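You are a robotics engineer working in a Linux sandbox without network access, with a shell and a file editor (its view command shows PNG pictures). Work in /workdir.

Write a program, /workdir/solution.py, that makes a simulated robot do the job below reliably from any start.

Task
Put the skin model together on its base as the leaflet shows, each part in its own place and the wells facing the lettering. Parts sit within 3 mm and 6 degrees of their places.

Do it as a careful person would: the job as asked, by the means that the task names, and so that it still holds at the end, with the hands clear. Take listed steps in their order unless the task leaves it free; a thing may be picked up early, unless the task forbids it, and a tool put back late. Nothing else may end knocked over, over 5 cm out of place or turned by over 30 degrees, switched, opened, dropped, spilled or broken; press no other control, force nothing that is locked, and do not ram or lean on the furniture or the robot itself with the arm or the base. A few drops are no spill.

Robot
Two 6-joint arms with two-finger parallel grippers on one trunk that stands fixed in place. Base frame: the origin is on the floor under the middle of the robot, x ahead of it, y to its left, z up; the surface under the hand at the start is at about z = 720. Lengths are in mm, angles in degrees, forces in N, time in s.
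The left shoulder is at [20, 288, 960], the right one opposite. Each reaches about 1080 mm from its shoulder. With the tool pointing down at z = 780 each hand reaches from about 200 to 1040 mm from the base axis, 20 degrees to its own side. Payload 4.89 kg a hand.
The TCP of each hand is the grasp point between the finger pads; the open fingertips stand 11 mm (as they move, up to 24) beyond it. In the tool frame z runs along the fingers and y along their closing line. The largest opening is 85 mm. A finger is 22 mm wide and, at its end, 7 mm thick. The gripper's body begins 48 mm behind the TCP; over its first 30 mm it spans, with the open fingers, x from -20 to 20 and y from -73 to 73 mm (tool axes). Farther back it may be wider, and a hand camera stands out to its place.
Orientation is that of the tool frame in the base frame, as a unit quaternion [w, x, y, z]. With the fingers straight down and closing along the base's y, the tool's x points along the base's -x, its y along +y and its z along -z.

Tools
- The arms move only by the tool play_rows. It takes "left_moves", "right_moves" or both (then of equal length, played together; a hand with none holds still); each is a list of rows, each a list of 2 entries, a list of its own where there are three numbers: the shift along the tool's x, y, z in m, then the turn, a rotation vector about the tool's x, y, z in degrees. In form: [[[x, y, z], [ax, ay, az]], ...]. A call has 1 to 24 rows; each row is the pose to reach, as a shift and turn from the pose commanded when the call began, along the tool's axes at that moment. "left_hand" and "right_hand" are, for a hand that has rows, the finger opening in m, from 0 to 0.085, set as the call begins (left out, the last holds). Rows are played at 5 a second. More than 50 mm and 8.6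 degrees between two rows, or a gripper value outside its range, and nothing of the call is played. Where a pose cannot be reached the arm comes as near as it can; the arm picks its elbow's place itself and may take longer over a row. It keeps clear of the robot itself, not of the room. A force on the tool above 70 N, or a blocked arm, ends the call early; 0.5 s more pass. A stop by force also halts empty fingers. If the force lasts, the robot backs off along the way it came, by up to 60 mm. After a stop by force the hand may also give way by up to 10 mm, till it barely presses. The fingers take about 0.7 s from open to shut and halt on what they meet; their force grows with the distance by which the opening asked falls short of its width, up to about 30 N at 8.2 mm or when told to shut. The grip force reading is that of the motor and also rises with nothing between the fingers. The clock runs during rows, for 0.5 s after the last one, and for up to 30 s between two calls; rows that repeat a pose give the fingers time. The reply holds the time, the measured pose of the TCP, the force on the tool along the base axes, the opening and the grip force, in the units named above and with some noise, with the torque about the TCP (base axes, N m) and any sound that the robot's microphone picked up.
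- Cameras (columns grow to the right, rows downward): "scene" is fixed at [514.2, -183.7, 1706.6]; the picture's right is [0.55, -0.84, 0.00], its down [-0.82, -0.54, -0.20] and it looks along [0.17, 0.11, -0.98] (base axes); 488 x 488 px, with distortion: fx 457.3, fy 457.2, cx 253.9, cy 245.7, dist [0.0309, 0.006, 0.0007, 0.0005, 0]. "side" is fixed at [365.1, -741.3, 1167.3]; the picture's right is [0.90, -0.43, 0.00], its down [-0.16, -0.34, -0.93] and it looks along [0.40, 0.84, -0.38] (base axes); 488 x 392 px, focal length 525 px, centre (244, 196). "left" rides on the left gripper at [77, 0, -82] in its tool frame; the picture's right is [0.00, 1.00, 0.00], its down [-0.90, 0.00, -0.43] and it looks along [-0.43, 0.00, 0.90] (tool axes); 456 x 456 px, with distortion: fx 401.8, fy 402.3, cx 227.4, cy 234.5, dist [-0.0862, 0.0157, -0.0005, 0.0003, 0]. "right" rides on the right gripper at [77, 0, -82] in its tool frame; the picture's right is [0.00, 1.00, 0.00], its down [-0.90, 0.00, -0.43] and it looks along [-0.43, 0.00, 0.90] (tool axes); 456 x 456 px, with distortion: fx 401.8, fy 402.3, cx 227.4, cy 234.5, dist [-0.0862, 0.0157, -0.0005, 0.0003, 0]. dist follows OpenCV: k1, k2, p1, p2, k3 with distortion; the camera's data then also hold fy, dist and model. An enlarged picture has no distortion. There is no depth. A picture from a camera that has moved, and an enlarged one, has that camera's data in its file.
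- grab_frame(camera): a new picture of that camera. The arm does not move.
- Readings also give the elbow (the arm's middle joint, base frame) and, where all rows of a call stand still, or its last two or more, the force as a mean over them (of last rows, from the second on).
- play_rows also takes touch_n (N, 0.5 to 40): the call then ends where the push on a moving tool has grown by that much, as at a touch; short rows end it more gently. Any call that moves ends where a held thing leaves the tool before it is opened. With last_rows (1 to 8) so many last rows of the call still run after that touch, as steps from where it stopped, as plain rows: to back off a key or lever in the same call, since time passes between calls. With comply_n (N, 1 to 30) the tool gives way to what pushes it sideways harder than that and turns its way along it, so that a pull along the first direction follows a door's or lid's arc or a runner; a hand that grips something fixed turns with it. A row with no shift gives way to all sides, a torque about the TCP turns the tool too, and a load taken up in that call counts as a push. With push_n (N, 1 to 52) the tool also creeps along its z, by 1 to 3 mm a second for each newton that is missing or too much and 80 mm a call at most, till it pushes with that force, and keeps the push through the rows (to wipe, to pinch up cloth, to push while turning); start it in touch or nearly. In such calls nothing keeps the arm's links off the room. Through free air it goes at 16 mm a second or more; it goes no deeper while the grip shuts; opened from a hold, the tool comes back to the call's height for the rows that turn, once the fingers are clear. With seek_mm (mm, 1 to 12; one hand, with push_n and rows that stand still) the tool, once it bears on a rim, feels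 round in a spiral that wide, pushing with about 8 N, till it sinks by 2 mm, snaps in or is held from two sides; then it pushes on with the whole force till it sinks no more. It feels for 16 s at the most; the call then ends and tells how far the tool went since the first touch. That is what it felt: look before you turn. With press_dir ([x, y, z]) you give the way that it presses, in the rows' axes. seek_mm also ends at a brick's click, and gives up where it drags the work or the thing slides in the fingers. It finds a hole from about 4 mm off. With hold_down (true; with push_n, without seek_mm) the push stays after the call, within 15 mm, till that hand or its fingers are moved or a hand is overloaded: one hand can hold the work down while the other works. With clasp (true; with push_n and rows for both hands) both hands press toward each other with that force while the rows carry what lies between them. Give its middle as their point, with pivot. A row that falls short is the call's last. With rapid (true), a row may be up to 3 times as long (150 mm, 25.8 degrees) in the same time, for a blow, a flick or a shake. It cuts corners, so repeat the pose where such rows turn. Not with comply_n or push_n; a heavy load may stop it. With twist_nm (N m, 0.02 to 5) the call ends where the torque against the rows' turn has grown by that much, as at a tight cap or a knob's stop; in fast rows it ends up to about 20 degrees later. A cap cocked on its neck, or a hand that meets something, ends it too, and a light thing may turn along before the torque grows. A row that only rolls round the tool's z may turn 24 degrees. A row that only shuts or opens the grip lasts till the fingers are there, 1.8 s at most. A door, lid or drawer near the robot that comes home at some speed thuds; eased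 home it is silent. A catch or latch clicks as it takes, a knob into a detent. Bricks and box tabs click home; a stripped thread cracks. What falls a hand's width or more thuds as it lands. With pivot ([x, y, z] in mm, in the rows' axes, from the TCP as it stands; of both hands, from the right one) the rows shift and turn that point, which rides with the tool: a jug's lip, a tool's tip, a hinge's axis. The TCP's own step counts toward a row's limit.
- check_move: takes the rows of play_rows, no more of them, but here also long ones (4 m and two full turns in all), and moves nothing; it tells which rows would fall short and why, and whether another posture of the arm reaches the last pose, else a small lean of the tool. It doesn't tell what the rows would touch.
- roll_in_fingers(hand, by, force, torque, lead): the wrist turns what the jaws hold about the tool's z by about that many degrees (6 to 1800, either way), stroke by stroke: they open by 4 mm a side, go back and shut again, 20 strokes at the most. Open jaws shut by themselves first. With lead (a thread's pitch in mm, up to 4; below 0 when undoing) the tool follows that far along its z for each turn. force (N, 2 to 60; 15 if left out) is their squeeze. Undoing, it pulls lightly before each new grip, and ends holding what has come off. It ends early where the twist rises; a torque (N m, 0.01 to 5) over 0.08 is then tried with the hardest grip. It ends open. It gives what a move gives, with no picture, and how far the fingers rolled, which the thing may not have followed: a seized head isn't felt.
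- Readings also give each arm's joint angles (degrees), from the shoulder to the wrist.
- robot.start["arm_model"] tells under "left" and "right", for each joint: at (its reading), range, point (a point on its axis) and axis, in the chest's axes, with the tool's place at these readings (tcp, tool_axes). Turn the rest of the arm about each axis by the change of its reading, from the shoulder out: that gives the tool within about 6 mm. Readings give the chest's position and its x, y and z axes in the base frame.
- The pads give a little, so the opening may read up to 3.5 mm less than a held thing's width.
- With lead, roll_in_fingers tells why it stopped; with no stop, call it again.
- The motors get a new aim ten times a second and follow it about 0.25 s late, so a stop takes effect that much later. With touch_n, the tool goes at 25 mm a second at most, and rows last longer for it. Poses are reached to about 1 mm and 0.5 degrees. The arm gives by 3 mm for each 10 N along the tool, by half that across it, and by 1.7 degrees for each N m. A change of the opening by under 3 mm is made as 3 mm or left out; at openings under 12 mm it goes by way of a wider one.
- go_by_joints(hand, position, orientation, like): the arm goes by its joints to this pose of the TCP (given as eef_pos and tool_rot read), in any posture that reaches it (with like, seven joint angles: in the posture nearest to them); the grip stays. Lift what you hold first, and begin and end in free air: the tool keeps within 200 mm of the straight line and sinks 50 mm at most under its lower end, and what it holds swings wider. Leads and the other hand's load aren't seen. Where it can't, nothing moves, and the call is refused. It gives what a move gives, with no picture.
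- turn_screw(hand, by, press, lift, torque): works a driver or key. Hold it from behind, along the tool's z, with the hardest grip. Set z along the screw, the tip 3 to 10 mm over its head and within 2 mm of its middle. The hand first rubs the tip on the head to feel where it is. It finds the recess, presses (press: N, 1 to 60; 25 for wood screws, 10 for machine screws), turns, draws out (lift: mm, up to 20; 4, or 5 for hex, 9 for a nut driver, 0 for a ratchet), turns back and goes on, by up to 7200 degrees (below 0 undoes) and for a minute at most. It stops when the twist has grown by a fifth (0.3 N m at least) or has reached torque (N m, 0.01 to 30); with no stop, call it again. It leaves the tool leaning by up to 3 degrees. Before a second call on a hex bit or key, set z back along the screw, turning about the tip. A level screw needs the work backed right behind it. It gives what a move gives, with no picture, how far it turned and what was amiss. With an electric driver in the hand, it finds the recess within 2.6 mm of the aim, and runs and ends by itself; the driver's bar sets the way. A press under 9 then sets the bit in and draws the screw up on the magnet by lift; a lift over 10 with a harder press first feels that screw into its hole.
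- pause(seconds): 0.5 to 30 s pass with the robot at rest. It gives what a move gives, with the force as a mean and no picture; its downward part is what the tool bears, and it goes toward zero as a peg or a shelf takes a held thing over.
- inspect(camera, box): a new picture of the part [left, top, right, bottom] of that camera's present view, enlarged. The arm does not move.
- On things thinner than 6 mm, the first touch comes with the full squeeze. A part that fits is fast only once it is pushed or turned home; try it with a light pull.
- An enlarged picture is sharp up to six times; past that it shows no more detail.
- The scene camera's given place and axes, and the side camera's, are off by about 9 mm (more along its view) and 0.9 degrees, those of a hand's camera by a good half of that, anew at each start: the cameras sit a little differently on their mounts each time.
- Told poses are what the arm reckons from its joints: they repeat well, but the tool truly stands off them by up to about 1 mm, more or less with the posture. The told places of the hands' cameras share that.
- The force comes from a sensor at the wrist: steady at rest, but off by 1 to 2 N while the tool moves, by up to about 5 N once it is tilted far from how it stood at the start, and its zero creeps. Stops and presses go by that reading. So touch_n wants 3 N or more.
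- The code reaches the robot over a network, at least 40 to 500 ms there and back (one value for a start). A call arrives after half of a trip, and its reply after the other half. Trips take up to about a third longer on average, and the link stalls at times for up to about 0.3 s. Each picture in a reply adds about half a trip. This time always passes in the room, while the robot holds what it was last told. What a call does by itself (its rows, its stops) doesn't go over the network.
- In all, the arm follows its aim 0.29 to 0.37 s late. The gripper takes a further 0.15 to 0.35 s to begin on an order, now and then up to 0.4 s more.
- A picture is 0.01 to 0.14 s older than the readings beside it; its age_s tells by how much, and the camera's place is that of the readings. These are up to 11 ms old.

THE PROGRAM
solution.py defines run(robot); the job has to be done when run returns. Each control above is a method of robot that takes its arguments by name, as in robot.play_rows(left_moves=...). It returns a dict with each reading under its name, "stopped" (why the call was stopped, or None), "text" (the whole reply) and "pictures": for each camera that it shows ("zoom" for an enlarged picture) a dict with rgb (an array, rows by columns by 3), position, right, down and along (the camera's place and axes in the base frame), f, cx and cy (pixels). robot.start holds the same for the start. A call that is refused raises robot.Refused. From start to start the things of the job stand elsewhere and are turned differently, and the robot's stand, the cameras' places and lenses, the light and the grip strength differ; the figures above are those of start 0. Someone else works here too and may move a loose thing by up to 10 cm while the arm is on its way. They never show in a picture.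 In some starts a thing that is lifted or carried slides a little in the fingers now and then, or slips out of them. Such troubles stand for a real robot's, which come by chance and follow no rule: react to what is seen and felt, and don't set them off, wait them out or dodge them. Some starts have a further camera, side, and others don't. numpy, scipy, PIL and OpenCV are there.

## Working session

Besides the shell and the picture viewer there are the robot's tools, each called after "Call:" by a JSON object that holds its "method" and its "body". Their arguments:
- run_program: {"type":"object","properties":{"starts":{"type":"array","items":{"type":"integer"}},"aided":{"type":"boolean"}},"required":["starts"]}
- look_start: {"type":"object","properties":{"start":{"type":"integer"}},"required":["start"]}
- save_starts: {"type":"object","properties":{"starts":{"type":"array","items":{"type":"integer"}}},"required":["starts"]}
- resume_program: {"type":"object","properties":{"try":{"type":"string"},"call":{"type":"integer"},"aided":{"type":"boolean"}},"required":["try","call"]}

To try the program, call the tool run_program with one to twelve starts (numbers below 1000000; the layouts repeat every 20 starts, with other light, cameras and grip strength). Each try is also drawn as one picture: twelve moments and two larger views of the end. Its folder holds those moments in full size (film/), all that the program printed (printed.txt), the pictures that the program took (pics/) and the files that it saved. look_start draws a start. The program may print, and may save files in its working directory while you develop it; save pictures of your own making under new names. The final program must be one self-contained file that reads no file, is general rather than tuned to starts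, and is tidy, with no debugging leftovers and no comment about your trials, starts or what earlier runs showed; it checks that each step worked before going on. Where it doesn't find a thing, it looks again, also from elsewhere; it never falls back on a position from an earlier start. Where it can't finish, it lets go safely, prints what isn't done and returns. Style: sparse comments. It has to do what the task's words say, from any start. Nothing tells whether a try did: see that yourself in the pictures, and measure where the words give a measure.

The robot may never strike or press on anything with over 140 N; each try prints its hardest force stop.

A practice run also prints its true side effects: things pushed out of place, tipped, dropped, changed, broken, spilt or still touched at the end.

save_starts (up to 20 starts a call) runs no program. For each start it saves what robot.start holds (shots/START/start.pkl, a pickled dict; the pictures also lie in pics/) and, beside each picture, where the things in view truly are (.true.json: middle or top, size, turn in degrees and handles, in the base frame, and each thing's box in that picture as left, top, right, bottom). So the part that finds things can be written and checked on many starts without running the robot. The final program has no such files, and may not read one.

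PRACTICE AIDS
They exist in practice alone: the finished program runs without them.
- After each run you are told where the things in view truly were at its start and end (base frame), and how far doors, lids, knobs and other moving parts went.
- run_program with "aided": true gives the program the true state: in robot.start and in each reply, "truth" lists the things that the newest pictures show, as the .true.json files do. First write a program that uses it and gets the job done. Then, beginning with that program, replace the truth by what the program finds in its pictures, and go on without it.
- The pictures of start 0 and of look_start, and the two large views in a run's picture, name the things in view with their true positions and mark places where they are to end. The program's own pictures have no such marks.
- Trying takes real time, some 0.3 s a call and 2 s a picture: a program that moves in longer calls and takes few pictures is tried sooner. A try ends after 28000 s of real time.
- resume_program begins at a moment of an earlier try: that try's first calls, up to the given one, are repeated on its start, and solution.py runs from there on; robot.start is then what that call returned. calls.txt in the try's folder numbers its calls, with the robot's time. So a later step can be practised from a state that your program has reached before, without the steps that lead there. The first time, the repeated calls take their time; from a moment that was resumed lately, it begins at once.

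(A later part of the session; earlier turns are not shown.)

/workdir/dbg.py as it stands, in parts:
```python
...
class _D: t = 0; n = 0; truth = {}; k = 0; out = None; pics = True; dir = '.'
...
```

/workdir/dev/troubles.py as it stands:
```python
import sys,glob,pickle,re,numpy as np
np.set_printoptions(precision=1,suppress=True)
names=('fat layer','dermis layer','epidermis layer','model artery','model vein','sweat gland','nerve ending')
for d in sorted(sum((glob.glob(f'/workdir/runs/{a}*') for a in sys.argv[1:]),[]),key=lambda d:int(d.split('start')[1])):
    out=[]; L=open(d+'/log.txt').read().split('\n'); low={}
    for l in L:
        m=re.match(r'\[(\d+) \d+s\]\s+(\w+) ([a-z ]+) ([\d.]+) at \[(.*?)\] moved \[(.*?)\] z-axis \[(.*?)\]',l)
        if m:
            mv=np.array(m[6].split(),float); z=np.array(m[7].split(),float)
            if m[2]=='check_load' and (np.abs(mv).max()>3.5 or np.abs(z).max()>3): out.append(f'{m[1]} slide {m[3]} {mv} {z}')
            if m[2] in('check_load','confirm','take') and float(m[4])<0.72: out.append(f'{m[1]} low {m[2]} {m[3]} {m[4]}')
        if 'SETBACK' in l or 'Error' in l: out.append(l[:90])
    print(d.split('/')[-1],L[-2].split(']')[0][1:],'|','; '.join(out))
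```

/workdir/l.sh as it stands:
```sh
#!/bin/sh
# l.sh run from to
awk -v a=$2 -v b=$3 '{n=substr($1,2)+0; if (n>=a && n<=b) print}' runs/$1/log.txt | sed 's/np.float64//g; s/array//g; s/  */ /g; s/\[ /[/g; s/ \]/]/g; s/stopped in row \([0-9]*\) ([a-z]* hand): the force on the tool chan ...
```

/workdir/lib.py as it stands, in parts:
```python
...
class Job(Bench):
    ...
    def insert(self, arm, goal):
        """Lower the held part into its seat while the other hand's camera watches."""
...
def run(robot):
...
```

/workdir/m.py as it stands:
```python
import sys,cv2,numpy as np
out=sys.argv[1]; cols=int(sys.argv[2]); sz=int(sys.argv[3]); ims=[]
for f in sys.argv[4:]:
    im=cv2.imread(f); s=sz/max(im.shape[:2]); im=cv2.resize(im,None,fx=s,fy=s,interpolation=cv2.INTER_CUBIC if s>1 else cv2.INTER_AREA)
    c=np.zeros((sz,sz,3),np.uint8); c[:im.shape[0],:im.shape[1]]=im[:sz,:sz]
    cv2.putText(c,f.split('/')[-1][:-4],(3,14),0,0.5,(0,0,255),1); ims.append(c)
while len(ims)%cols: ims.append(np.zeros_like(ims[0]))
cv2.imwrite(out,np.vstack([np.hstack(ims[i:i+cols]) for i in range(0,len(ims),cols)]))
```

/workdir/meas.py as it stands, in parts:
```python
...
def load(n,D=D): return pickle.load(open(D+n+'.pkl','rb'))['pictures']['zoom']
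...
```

```bash
cd /workdir; free -m; for r in 8 12 13 15; do tail -2 runs/015_start$r/log.txt | cut -c1-120; cat runs/015_start$r/printed.txt | tail -3; tail -3 runs/015_start$r/calls.txt | cut -c1-150; done; dmesg 2>/dev/null | tail -3; ./l.sh 015_start6 32 150 | grep -v "^\[32.*search [^f]"
```

```text
               total        used        free      shared  buff/cache   available
Mem:            3984         389        3325          13         497        3595
Swap:              0           0           0
[34 63s] search artery (array([753.9, 244.9, 731.2]), np.float64(1.0)) err [  3.9   4.9 -10.8] true yaw -90.0 tilt 0 cpu
[34 63s] search vein (array([ 754.4, -160. ,  731.4]), np.float64(1.0)) err [  4.4  -0.  -10.6] true yaw -90.0 tilt 0 cp
32 66.1 s inspect
33 66.7 s inspect
34 67.3 s inspect
[34 56s] search left hair (array([660.7, 214.5, 762.5]), np.float64(1.0)) err [ 0.7 -0.5  0.5] true yaw -90.0 tilt 0 cpu
[34 56s] search right hair (array([ 659.9, -235.8,  762. ]), np.float64(1.0)) err [-0.1 -0.8 -0. ] true yaw -90.0 tilt 0
32 58.2 s inspect
33 58.5 s inspect
34 58.8 s inspect
[34 53s] search artery (array([751.8, 240.2, 735.5]), np.float64(1.0)) err [ 1.8  0.2 -6.5] true yaw -90.0 tilt 0 cpu 1.
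[34 53s] search vein (array([ 751.6, -163.7,  732.6]), np.float64(1.0)) err [ 1.6 -3.7 -9.4] true yaw -90.0 tilt 0 cpu 1
32 54.1 s inspect
33 54.3 s inspect
34 54.5 s inspect
[34 54s] search left hair (array([ 661.3, -185.3,  762.1]), np.float64(1.0)) err [ 1.3 -0.3  0.1] true yaw -90.0 tilt 0 
[34 54s] search right hair (array([659.8, 265.3, 762.4]), np.float64(1.0)) err [-0.2  0.3  0.4] true yaw -90.0 tilt 0 cp
32 54.8 s inspect
33 54.9 s inspect
34 55.1 s inspect
[34 54s] search fat layer (([886.8, 189.5, 742.9]), (1.0)) err [-0.2 -0.5 1.9] true yaw 89.0 tilt 0 cpu 5.3
[34 54s] search artery (([754.8, 245.1, 730.5]), (1.0)) err [4.8 5.1 -11.5] true yaw -90.0 tilt 0 cpu 1.4
[34 54s] search vein (([753.9, -160.2, 730.7]), (1.0)) err [3.9 -0.2 -11.3] true yaw -90.0 tilt 0 cpu 12.0
[34 54s] search dermis (([886.6, -22.2, 747.5]), (1.0)) err [-0.4 -0.2 1.5] true yaw -94.0 tilt 0 cpu 5.0
[34 54s] search sweat gland (([658.6, -134.1, 752.6]), (1.0)) err [-1.4 0.9 1.6] true yaw -90.0 tilt 0 cpu 0.9
[34 54s] search nerve ending (([583.8, 285.8, 740.3]), (1.0)) err [0.8 0.8 0.3] true yaw -47.0 tilt 0 cpu 0.7
[34 54s] search left hair (([660.9, 265.9, 761.9]), (1.0)) err [0.9 0.9 -0.1] true yaw -90.0 tilt 0 cpu 2.2
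[34 54s] search right hair (([660.1, -184.7, 762.1]), (1.0)) err [0.1 0.3 0.1] true yaw -90.0 tilt 0 cpu 2.1
[34 54s] search epidermis (([800.2, 39.7, 737.4]), (1.0)) err [-0.8 -0.3 3.4] true yaw -90.0 tilt 0 cpu 5.9
[36 58s] examine fat layer 0.98 at [886.5 190.2 741.5] moved [-0.3 0.7 -1.3] z-axis [-0.1 -0.1] err [-0.5 0.2 0.5] true yaw 89.0 tilt 0
[38 63s] examine fat layer 0.98 at [887.2 190.4 740.6] moved [0.7 0.2 -0.9] z-axis [-0.1 -0.] err [0.2 0.4 -0.4] true yaw 89.0 tilt 0
[38 63s] plan_to_seat fat layer 0.7 left grip [0 0 25.9] open 68.0 pick [0 -0.1] 89 place [-0 -0.] -90 at [705.3 40.3 750.1] cpu 0.1
[41 72s] take fat layer 0.45 at [884.3 188.1 741.3] moved [-2.9 -2.3 0.] z-axis [-0.1 -0.1] err [1.3 -31.9 0.3] true yaw 92.0 tilt 0
[41 72s] take fat layer 0.94 at [883.4 220 741.3] moved [-3.8 29.6 0.1] z-axis [-0.1 0.] err [0.4 0 0.3] true yaw 92.0 tilt 0
[41 72s] SETBACK the fat layer is no longer where it was
[48 77s] search fat layer (([883.5, 219.6, 742.5]), (1.0)) err [0.5 -0.4 1.5] true yaw 92.0 tilt 0 cpu 5.8
[50 92s] examine fat layer 0.98 at [882.8 220.2 741.5] moved [-0.7 0.6 -0.9] z-axis [-0.1 -0.1] err [-0.2 0.2 0.5] true yaw 92.0 tilt 0
[52 96s] examine fat layer 0.98 at [883.4 220.4 740.7] moved [0.6 0.2 -0.8] z-axis [-0.2 -0.] err [0.4 0.4 -0.3] true yaw 92.0 tilt 0
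[52 96s] plan_to_seat fat layer 0.7 left grip [0 0 25.9] open 68.0 pick [0 -0.2] -88 place [-0 0.] 90 at [705.3 40.3 750.1] cpu 0.1
[54 100s] take fat layer 0.96 at [883.4 219.9 741.3] moved [-0 -0.5 0.1] z-axis [-0.2 -0.1] err [0.4 -0.1 0.3] true yaw 92.0 tilt 0
[57 106s] play left [883.2, 220.3, 754.1] F [0.7, -1.1, 0.5] w 68.5 
[58 109s] play left [883.2, 220.3, 754.4] F [-0.2, -0.8, 0.5] w 56.0 
[65 123s] check_load fat layer 0.95 at [705.6 40.7 856.8] moved [-0.2 -0.4 -0.1] z-axis [-0.3 -0.2] err [0.6 0.7 0.8] true yaw -90.0 tilt 0
[67 128s] play left [704.9, 40.7, 840.7] F [0.5, -0.3, -1.8] w 56.0 
[69 128s] check_load fat layer 0.96 at [705.3 40.2 827.7] moved [-0 -0.1 0.2] z-axis [-0.2 -0.1] err [0.3 0.2 0.7] true yaw -90.0 tilt 0
[70 134s] play left [705.4, 40.3, 776.7] F [0.1, -0.1, -2.1] w 56.0 TOUCH19
[76 141s] confirm fat layer 0.93 at [705.3 40.8 761.4] moved [0 0.5 -1.7] z-axis [-0.1 -0.] err [0.3 0.8 -1.6] true yaw -90.0 tilt 0
[77 146s] advance fat layer done=True (([0 , 0.5, -1.7]), (0.11072005152695719)) cpu 9.3
[80 154s] examine artery 0.94 at [749.6 239.9 741.6] moved [-5.2 -5.2 11.] z-axis [-3 2.4] err [-0.4 -0.1 -0.4] true yaw -90.0 tilt 0
[82 159s] examine artery 0.97 at [750 240.1 741.9] moved [0.3 0.3 0.3] z-axis [-0.2 2.4] err [-0 0.1 -0.1] true yaw -90.0 tilt 0
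[82 159s] plan_to_seat artery 1.5 left grip [0 0 26.3] open 20.0 pick [-0 -0.2] -0 place [-0 -0.1] -0 at [705.4 56.8 774.7] cpu 0.1
[84 162s] take artery 0.96 at [750.1 239.9 742.] moved [0.1 -0.2 0.] z-axis [-0.3 0.] err [0.1 -0.1 -0.] true yaw -90.0 tilt 0
[87 167s] play left [749.4, 241.0, 762.9] F [1.1, -0.1, 0.1] w 19.5 
[88 170s] play left [750.0, 240.9, 763.2] F [1.2, -1.1, 0.4] w 11.5 
[94 180s] check_load artery 0.95 at [704.7 57.4 805.8] moved [-0.3 0.1 0.5] z-axis [0.1 0.2] err [-0.3 0.4 -1.2] true yaw -90.0 tilt 0
[96 185s] play left [706.1, 56.2, 799.9] F [0.6, -0.9, 0.9] w 11.5 TOUCH5
[102 193s] confirm artery 0.92 at [705.8 56.9 774.] moved [0.4 0.1 -0.2] z-axis [-0.2 0.1] err [-0.2 0.9 -2.] true yaw -90.0 tilt 0
[103 198s] advance artery done=True (([0.4, 0.1, -0.2]), (0.5874462833153082)) cpu 1.4
[106 206s] examine vein 0.92 at [750.1 -159.5 741.9] moved [-3.8 0.7 11.2] z-axis [-2.5 1.6] err [0.1 0.5 -0.1] true yaw -90.0 tilt 0
[108 210s] examine vein 0.95 at [750 -159.8 742.2] moved [-0.1 -0.3 0.3] z-axis [-0.2 1.6] err [-0 0.2 0.2] true yaw -90.0 tilt 0
[108 210s] plan_to_seat vein 1.5 right grip [0 0 26.3] open 20.0 pick [-0 -0.2] -0 place [-0 -0.1] -0 at [705.3 24.8 774.7] cpu 0.1
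[110 213s] take vein 0.97 at [750.2 -160.1 742.2] moved [0.2 -0.2 0.] z-axis [-0.2 0.] err [0.2 -0.1 0.2] true yaw -90.0 tilt 0
[113 219s] play right [750.3, -160.7, 762.5] F [-0.3, 0.2, -0.3] w 19.5 
[114 221s] play right [750.3, -160.8, 762.5] F [-0.2, 0.1, -0.2] w 11.5 
[117 226s] play right [711.0, -1.6, 872.3] F [-0.2, 0.0, -0.2] w 0.0 stopped in row 8 (right hand): the held thing left the tool; the comma
[117 226s] SETBACK the vein slipped out of the fingers
[124 230s] search vein (([728.4, -60.2, 735.5]), (1.0)) err [-0.6 0.8 1.5] true yaw 90.0 tilt 142 cpu 2.3
[126 241s] examine vein 0.97 at [728.4 -61.1 734.2] moved [0 -0.8 -1.3] z-axis [-0.1 -0.6] err [-0.6 -0.1 0.2] true yaw 90.0 tilt 142
[128 245s] examine vein 0.97 at [728.8 -61 734.3] moved [0.4 0 0.1] z-axis [0.3 -0.7] err [-0.2 -0 0.3] true yaw 90.0 tilt 142
[128 245s] advance vein done=False cpu 4.0
[131 254s] examine artery 0.96 at [706.2 56.2 774.8] moved [0.5 -0.7 0.8] z-axis [-0.4 0.1] err [0.2 0.2 -1.2] true yaw -90.0 tilt 0
[133 258s] examine artery 0.98 at [705.7 56.3 775.4] moved [-0.5 0.1 0.6] z-axis [-0.1 0.1] err [-0.3 0.3 -0.6] true yaw -90.0 tilt 0
[133 258s] advance artery done=True (([0.4, -0.5, 1.2]), (0.28198425759770024)) cpu 0.4
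[136 267s] examine vein 0.97 at [728.3 -60.7 734.8] moved [-0.5 0.3 0.5] z-axis [0.1 -0.7] err [-0.7 0.3 0.8] true yaw 90.0 tilt 142
[138 271s] examine vein 0.98 at [729.1 -60.7 733.9] moved [0.8 -0 -1.] z-axis [-0.2 -0.6] err [0.1 0.3 -0.1] true yaw 90.0 tilt 142
[138 271s] plan_to_seat vein none cpu 0.7
[138 271s] plan_to_shove vein None cpu 0.0
[138 271s] plan_to_spot vein none cpu 3.2
[138 271s] SETBACK there is no way to take the vein
[145 281s] search vein (([728.8, -60.2, 734.4]), (1.0)) err [-0.2 0.8 0.4] true yaw 90.0 tilt 142 cpu 2.1
[147 292s] examine vein 0.97 at [728.7 -61.1 733.9] moved [-0 -0.9 -0.4] z-axis [-0.2 -0.5] err [-0.3 -0.1 -0.1] true yaw 90.0 tilt 142
[149 296s] examine vein 0.97 at [728.9 -61.1 734.4] moved [0.2 0 0.5] z-axis [0.2 -0.5] err [-0.1 -0.1 0.4] true yaw 90.0 tilt 142
[149 296s] plan_to_seat vein none cpu 0.7
[149 296s] plan_to_shove vein ('right', ([789.9, -61 , 755.1]), ([657.9, -61.1, 758.1]), (([-0., -0., 0.]), (-89.95514727629262))) cpu 3.1
[150 306s] play right [781.3, -67.5, 841.5] F [-0.1, -0.3, -0.6] w 0.0 
```

```bash
cd /workdir && ./l.sh 015_start6 150 200 | head -24;  python3 -c "
import pickle
c=pickle.load(open('runs/015_start6/calls.pkl','rb'))
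for i in range(150,168):
    n,k,r=c[i]
    if n=='play_rows': print(i,r['t'],[ (a,len(b)) for a,b in k.items() if a.endswith('moves')],r['right_eef_pos'],r['right_tool_rot'],r['right_wrist_force'],r['right_joint angles'],r['text'].split('\n')[-1][:100] if not r['text'].split('\n')[-1].startswith('chest') else '')
    else: print(i,[(t['name'],t['centre'],t['yaw']) for t in r['truth'] if t['name'] in ('fat layer','skin model base','model vein')])
"; python3 m.py v/a.png 3 488 runs/015_start6/film/0[89]* runs/015_start6/film/11*
```

```text
[150 306s] play right [781.3, -67.5, 841.5] F [-0.1, -0.3, -0.6] w 0.0 
[151 308s] play right [790.0, -61.7, 774.7] F [0.0, 0.1, -0.4] w 0.0 
[152 310s] play right [790.1, -61.7, 755.1] F [-0.3, 0.0, -0.4] w 0.0 
[153 315s] play right [694.6, -63.1, 758.4] F [8.2, -2.3, 2.0] w 0.0 
[154 317s] play right [659.9, -62.6, 759.3] F [6.7, -4.0, 1.6] w 0.0 
[155 319s] advance vein done=False cpu 7.7
[157 323s] examine vein 0.97 at [612.1 -70.5 733.] moved [1.4 -8.2 -1.2] z-axis [-0.6 -1.7] err [1.1 0.5 -1.] true yaw 91.0 tilt 135
[159 327s] examine vein 0.98 at [611.6 -70.4 733.7] moved [-0.6 0 0.7] z-axis [-0.2 -1.7] err [0.6 0.6 -0.3] true yaw 91.0 tilt 135
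[159 327s] plan_to_seat vein 3.0 right grip [0 -4.2 27.8] open 20.0 pick [0.1 -10.2] 0 place [-0 -10.1] -0 at [705.3 24.8 774.7] cpu 0.2
[160 332s] SETBACK the right arm was stopped on its way
[161 336s] SETBACK the right arm was stopped on its way
[167 336s] search vein (([611.9, -69.9, 731.3]), (0.96)) err [0.9 1.1 -2.7] true yaw 91.0 tilt 135 cpu 1.8
[169 346s] examine vein 0.77 at [612.8 -70.5 732.8] moved [0.9 -0.6 1.4] z-axis [-16.1 -3.3] err [1.8 0.5 -1.2] true yaw 91.0 tilt 135
[169 346s] examine vein 0.97 at [612.2 -70.5 733.4] moved [0.3 -0.7 2.1] z-axis [-0.3 -17.9] err [1.2 0.5 -0.6] true yaw 91.0 tilt 135
[171 350s] examine vein 0.98 at [611.6 -70.6 734.2] moved [-0.6 -0 0.8] z-axis [0 -17.9] err [0.6 0.4 0.2] true yaw 91.0 tilt 135
[171 350s] plan_to_seat vein 3.0 right grip [0 -4.2 27.8] open 20.0 pick [0.1 -10.2] 1 place [-0 -10.1] -0 at [705.3 24.8 774.7] cpu 0.2
[172 355s] SETBACK the right arm was stopped on its way
[173 359s] SETBACK the right arm was stopped on its way
[179 359s] search vein (([611.5, -70 , 734.1]), (1.0)) err [0.5 1 0.1] true yaw 91.0 tilt 135 cpu 2.0
[181 369s] examine vein 0.97 at [611.7 -70.4 733.8] moved [0.2 -0.3 -0.3] z-axis [-0.3 -0.1] err [0.7 0.6 -0.2] true yaw 91.0 tilt 135
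[183 374s] examine vein 0.98 at [611.6 -70.4 733.9] moved [-0.1 -0 0.1] z-axis [-0.2 -0.1] err [0.6 0.6 -0.1] true yaw 91.0 tilt 135
[183 374s] plan_to_seat vein 3.0 right grip [0 -4.2 27.8] open 20.0 pick [0.1 -10.2] 0 place [-0 -10.1] -0 at [705.3 24.8 774.7] cpu 0.2
[184 378s] SETBACK the right arm was stopped on its way
[185 382s] SETBACK the right arm was stopped on its way
150 305.6 [('right_moves', 20)] [781.3, -67.5, 841.5] [-0.006, 0.558, 0.83, 0.017] [-0.1, -0.3, -0.6] [15.9, 49.9, 0.0, 63.0, 113.8, 88.1, 83.7] 
151 307.8 [('right_moves', 6)] [790.0, -61.7, 774.7] [0.0, 0.708, 0.706, -0.002] [0.0, 0.1, -0.4] [16.7, 56.4, 0.0, 60.6, 116.8, 90.1, 106.8] 
152 309.8 [('right_moves', 5)] [790.1, -61.7, 755.1] [0.0, 0.708, 0.706, -0.002] [-0.3, 0.0, -0.4] [16.7, 57.8, 0.0, 61.0, 118.6, 90.1, 106.8] 
153 314.7 [('right_moves', 20)] [694.6, -63.1, 758.4] [0.003, 0.708, 0.706, 0.0] [8.2, -2.3, 2.0] [18.8, 47.2, 0.0, 82.1, 129.4, 90.3, 109.0] 
154 317.4 [('right_moves', 8)] [659.9, -62.6, 759.3] [0.001, 0.705, 0.709, 0.004] [6.7, -4.0, 1.6] [19.7, 43.9, 0.0, 88.7, 133.0, 89.9, 109.4] 
155 318.7 [('right_moves', 2)] [661.8, -61.2, 758.4] [-0.002, 0.705, 0.709, 0.002] [-0.2, 0.1, -0.3] [19.7, 44.3, 0.0, 87.9, 132.4, 89.7, 109.4] 
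156 322.9 [('right_moves', 16)] [564.2, -63.4, 841.5] [0.13, -0.001, 0.992, -0.002] [-0.1, 0.4, -0.1] [25.3, 26.5, 0.0, 110.9, 150.8, 96.4, 24.5] 
157 [('fat layer', [652.0, 45.0, 763.0], -125.0), ('model vein', [611.0, -71.0, 734.0], 91.0), ('skin model base', [651.0, 46.0, 776.0], -125.0)]
158 327.3 [('right_moves', 14)] [605.4, -115.0, 840.3] [0.1, -0.636, 0.76, 0.087] [0.8, -0.8, -0.6] [11.2, 26.9, 0.0, 107.5, 139.7, 75.7, -68.0] 
159 [('fat layer', [652.0, 45.0, 763.0], -125.0), ('model vein', [611.0, -71.0, 734.0], 91.0), ('skin model base', [651.0, 46.0, 776.0], -125.0)]
160 332.3 [('right_moves', 15)] [606.3, -67.0, 780.1] [0.096, -0.008, 0.995, 0.017] [-8.2, 5.0, 21.9] [21.8, 35.9, 0.0, 105.3, 152.2, 92.1, 20.6] 
161 336.3 [('right_moves', 15)] [388.1, -477.1, 917.3] [-0.007, 0.004, 1.0, -0.015] [-0.6, 0.1, 0.0] [-32.1, -17.1, 0.0, 139.1, 122.2, 91.9, -31.6] 
162 [('fat layer', [652.0, 45.0, 763.0], -125.0), ('model vein', [611.0, -71.0, 734.0], 91.0)]
163 [('fat layer', [652.0, 45.0, 763.0], -125.0), ('model vein', [611.0, -71.0, 734.0], 91.0)]
164 [('fat layer', [652.0, 45.0, 763.0], -125.0), ('model vein', [611.0, -71.0, 734.0], 91.0)]
165 [('fat layer', [652.0, 45.0, 763.0], -125.0), ('model vein', [611.0, -71.0, 734.0], 91.0)]
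166 [('fat layer', [652.0, 45.0, 763.0], -125.0), ('model vein', [611.0, -71.0, 734.0], 91.0)]
167 [('fat layer', [652.0, 45.0, 763.0], -125.0), ('model vein', [611.0, -71.0, 734.0], 91.0)]
```

View /workdir/v/a.png

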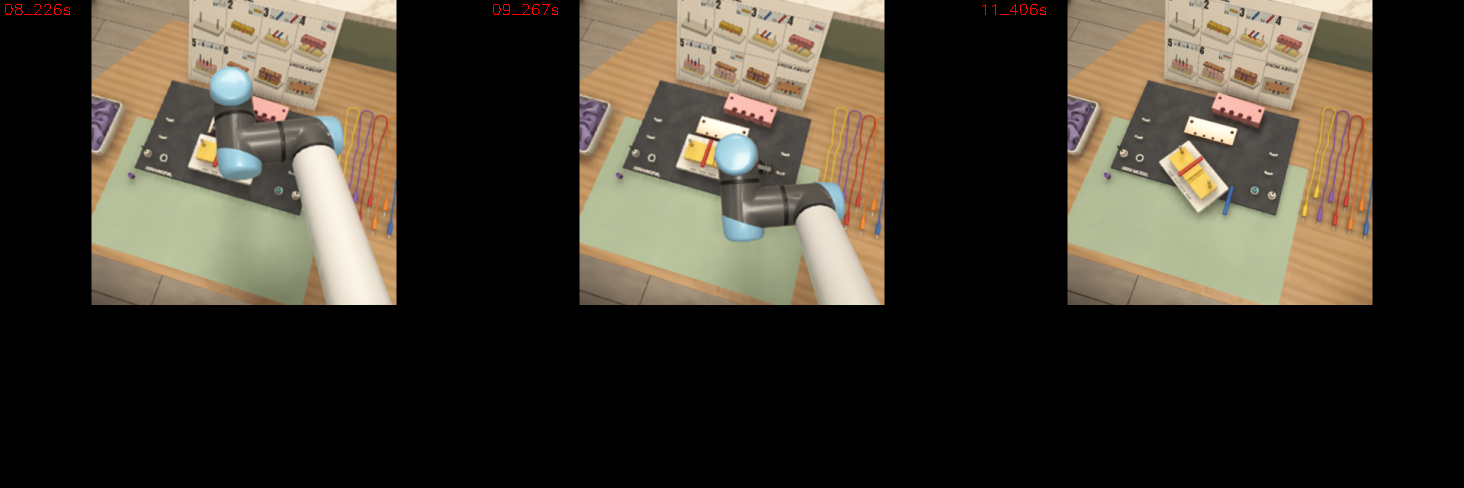

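```bash
cd /workdir && cat > dev/replay.py <<'EOF'
"""Replay a recorded run as long as the program makes the same kinds of calls."""
import sys,pickle,resource,os,glob
sys.path.insert(0,'/workdir')
def load(d):
    f=open(glob.glob(f'/workdir/runs/{d}')[0]+'/calls.pkl','rb'); c=[]
    try:
        while 1: c+=pickle.load(f)
    except Exception: pass
    return c
class End(BaseException): pass
class Replay:
    class Refused(Exception): pass
    def __init__(s,c,stop): s.c=c; s.i=0; s.start=c[0][2]; s.stop=stop
    def __getattr__(s,name):
        def call(**kw):
            s.i+=1
            if s.i>=min(len(s.c),s.stop) or s.c[s.i][0]!=name: raise End
            return s.c[s.i][2]
        return call
if __name__=='__main__':
    import dbg
    os.makedirs('/workdir/runs/replay',exist_ok=True); dbg._D.dir='/workdir/runs/replay'; dbg._D.out=open('/workdir/runs/replay/log.txt','w')
    r=Replay(load(sys.argv[1]),int(sys.argv[2]))
    try: dbg.run(r)
    except End: pass
    print('calls',r.i,'peak MB',resource.getrusage(0).ru_maxrss//1024)
EOF
python3 dev/replay.py 015_start5 40; for r in 5 10 11 16 17 19; do grep -A4 plan_to_shove runs/015_start$r/log.txt | tail -1| cut -c1-110; done; grep -h "take .* \|SETBACK" runs/015_start1[67]/log.txt | grep -B2 SETBACK | cut -c1-200; for r in 14 19; do grep -B2 -A1 SETBACK runs/015_start$r/log.txt | cut -c1-150; done; python3 dev/troubles.py 015 2>&1 | grep -v start6 | cut -c1-400
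```

```text
calls 41 peak MB 735
[269 531s]    play left [805.2, 58.2, 758.7] F [-0.1, -0.2, 0.6] w 0.0 
[264 485s]    play left [804.5, 58.3, 758.6] F [-0.1, -0.8, -1.4] w 0.0 
[252 500s]    play left [804.9, 58.5, 758.4] F [-0.1, -0.4, 0.0] w 0.0 
[267 551s]    play left [803.9, 108.0, 759.3] F [-0.1, -0.9, -0.6] w 0.0 
[278 580s]    play right [805.6, -77.7, 759.2] F [-0.5, 0.1, 0.2] w 0.0 
[305 694s]    play left [804.2, 57.8, 758.3] F [0.2, 1.4, -0.2] w 0.0 
[119 232s]   take dermis 0.24 at [882.4 -91.7 746. ] moved [ 2.1 -1.5  0. ] z-axis [-0.3  0.1] y-axis [14.9  0. ] err [55.4 -7.7  0. ] true yaw -105.0 tilt 0
[119 232s]   take dermis 0.34 at [876.2 -85.8 745.9] moved [-4.2  4.4 -0.1] z-axis [-0.2  0.1] y-axis [ 0.1 -0.1] err [49.2 -1.8 -0.1] true yaw -105.0 tilt 0
[119 232s] SETBACK the dermis is no longer where it was
--
[41 82s]   take fat layer 0.27 at [889.5  -6.5 741.3] moved [-4.6  2.  -0. ] z-axis [-0.1 -0. ] y-axis [ 4.5 -0. ] err [ 18.5 -18.5   0.3] true yaw 101.0 tilt 0
[41 82s]   take fat layer 0.95 at [871.1  11.9 741.4] moved [-23.1  20.4   0.1] z-axis [0. 0.] y-axis [10.6  0. ] err [ 0.1 -0.1  0.4] true yaw 101.0 tilt 0
[41 82s] SETBACK the fat layer is no longer where it was
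[44 79s]    play left [816.5, 288.4, 754.6] F [-0.5, -1.0, 3.6] w 55.9 
[47 84s]    play left [800.0, 266.4, 870.7] F [-0.5, -0.6, 0.4] w 0.0 stopped in row 5 (left hand): the held thing left the tool; the comman
[47 84s] SETBACK the fat layer slipped out of the fingers
[54 87s] search fat layer (array([816.1, 289.9, 742.5]), np.float64(1.0)) err [-0.9 -0.1  1.5] true yaw 3.0 tilt 0 cpu 8.0
--
[144 291s]    play left [869.9, 10.5, 764.4] F [0.3, -0.9, 0.3] w 55.9 
[147 296s]    play left [862.3, 16.8, 880.8] F [0.1, -0.4, -0.5] w 0.0 stopped in row 4 (left hand): the held thing left the tool; the comman
[147 296s] SETBACK the dermis slipped out of the fingers
[154 301s] search dermis (array([870.3,   9.7, 746.7]), np.float64(1.0)) err [-0.7 -0.3  0.7] true yaw -90.0 tilt 0 cpu 8.8
[202 448s]    play left [646.6, 179.6, 777.1] F [1.0, 0.2, 0.4] w 4.5 
[205 454s]    play left [665.4, 102.1, 913.8] F [1.0, 0.8, -0.3] w 0.0 stopped in row 8 (left hand): the held thing left the tool; the comman
[205 454s] SETBACK the nerve ending slipped out of the fingers
[212 458s] search nerve ending (array([653.2, 150.8, 748.1]), np.float64(1.0)) err [ 0.2 -0.2  0.1] true yaw 4.0 tilt 0 cpu 1.9
015_start5 304 600s | 
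015_start8 34 63s | 
015_start10 295 542s | 
015_start11 283 561s | 
015_start12 34 56s | 
015_start13 34 53s | 
015_start14 325 673s | [47 84s] SETBACK the fat layer slipped out of the fingers; [147 296s] SETBACK the dermis slipped out of the fingers
015_start15 34 54s | 
015_start16 298 616s | 119 low take dermis 0.24; 119 low take dermis 0.34; [119 232s] SETBACK the dermis is no longer where it was
015_start17 311 648s | 41 low take fat layer 0.27; [41 82s] SETBACK the fat layer is no longer where it was; 297 slide epidermis [-0.3  0.6 -4.4] [0.7 3. ]
015_start19 348 782s | 52 slide fat layer [ 0.2 -0.3 -3.8] [ 0. -0.]; 141 slide dermis [ 0.8 -0.4 -1.5] [-3.2 -0.1]; [205 454s] SETBACK the nerve ending slipped out of the fingers
```

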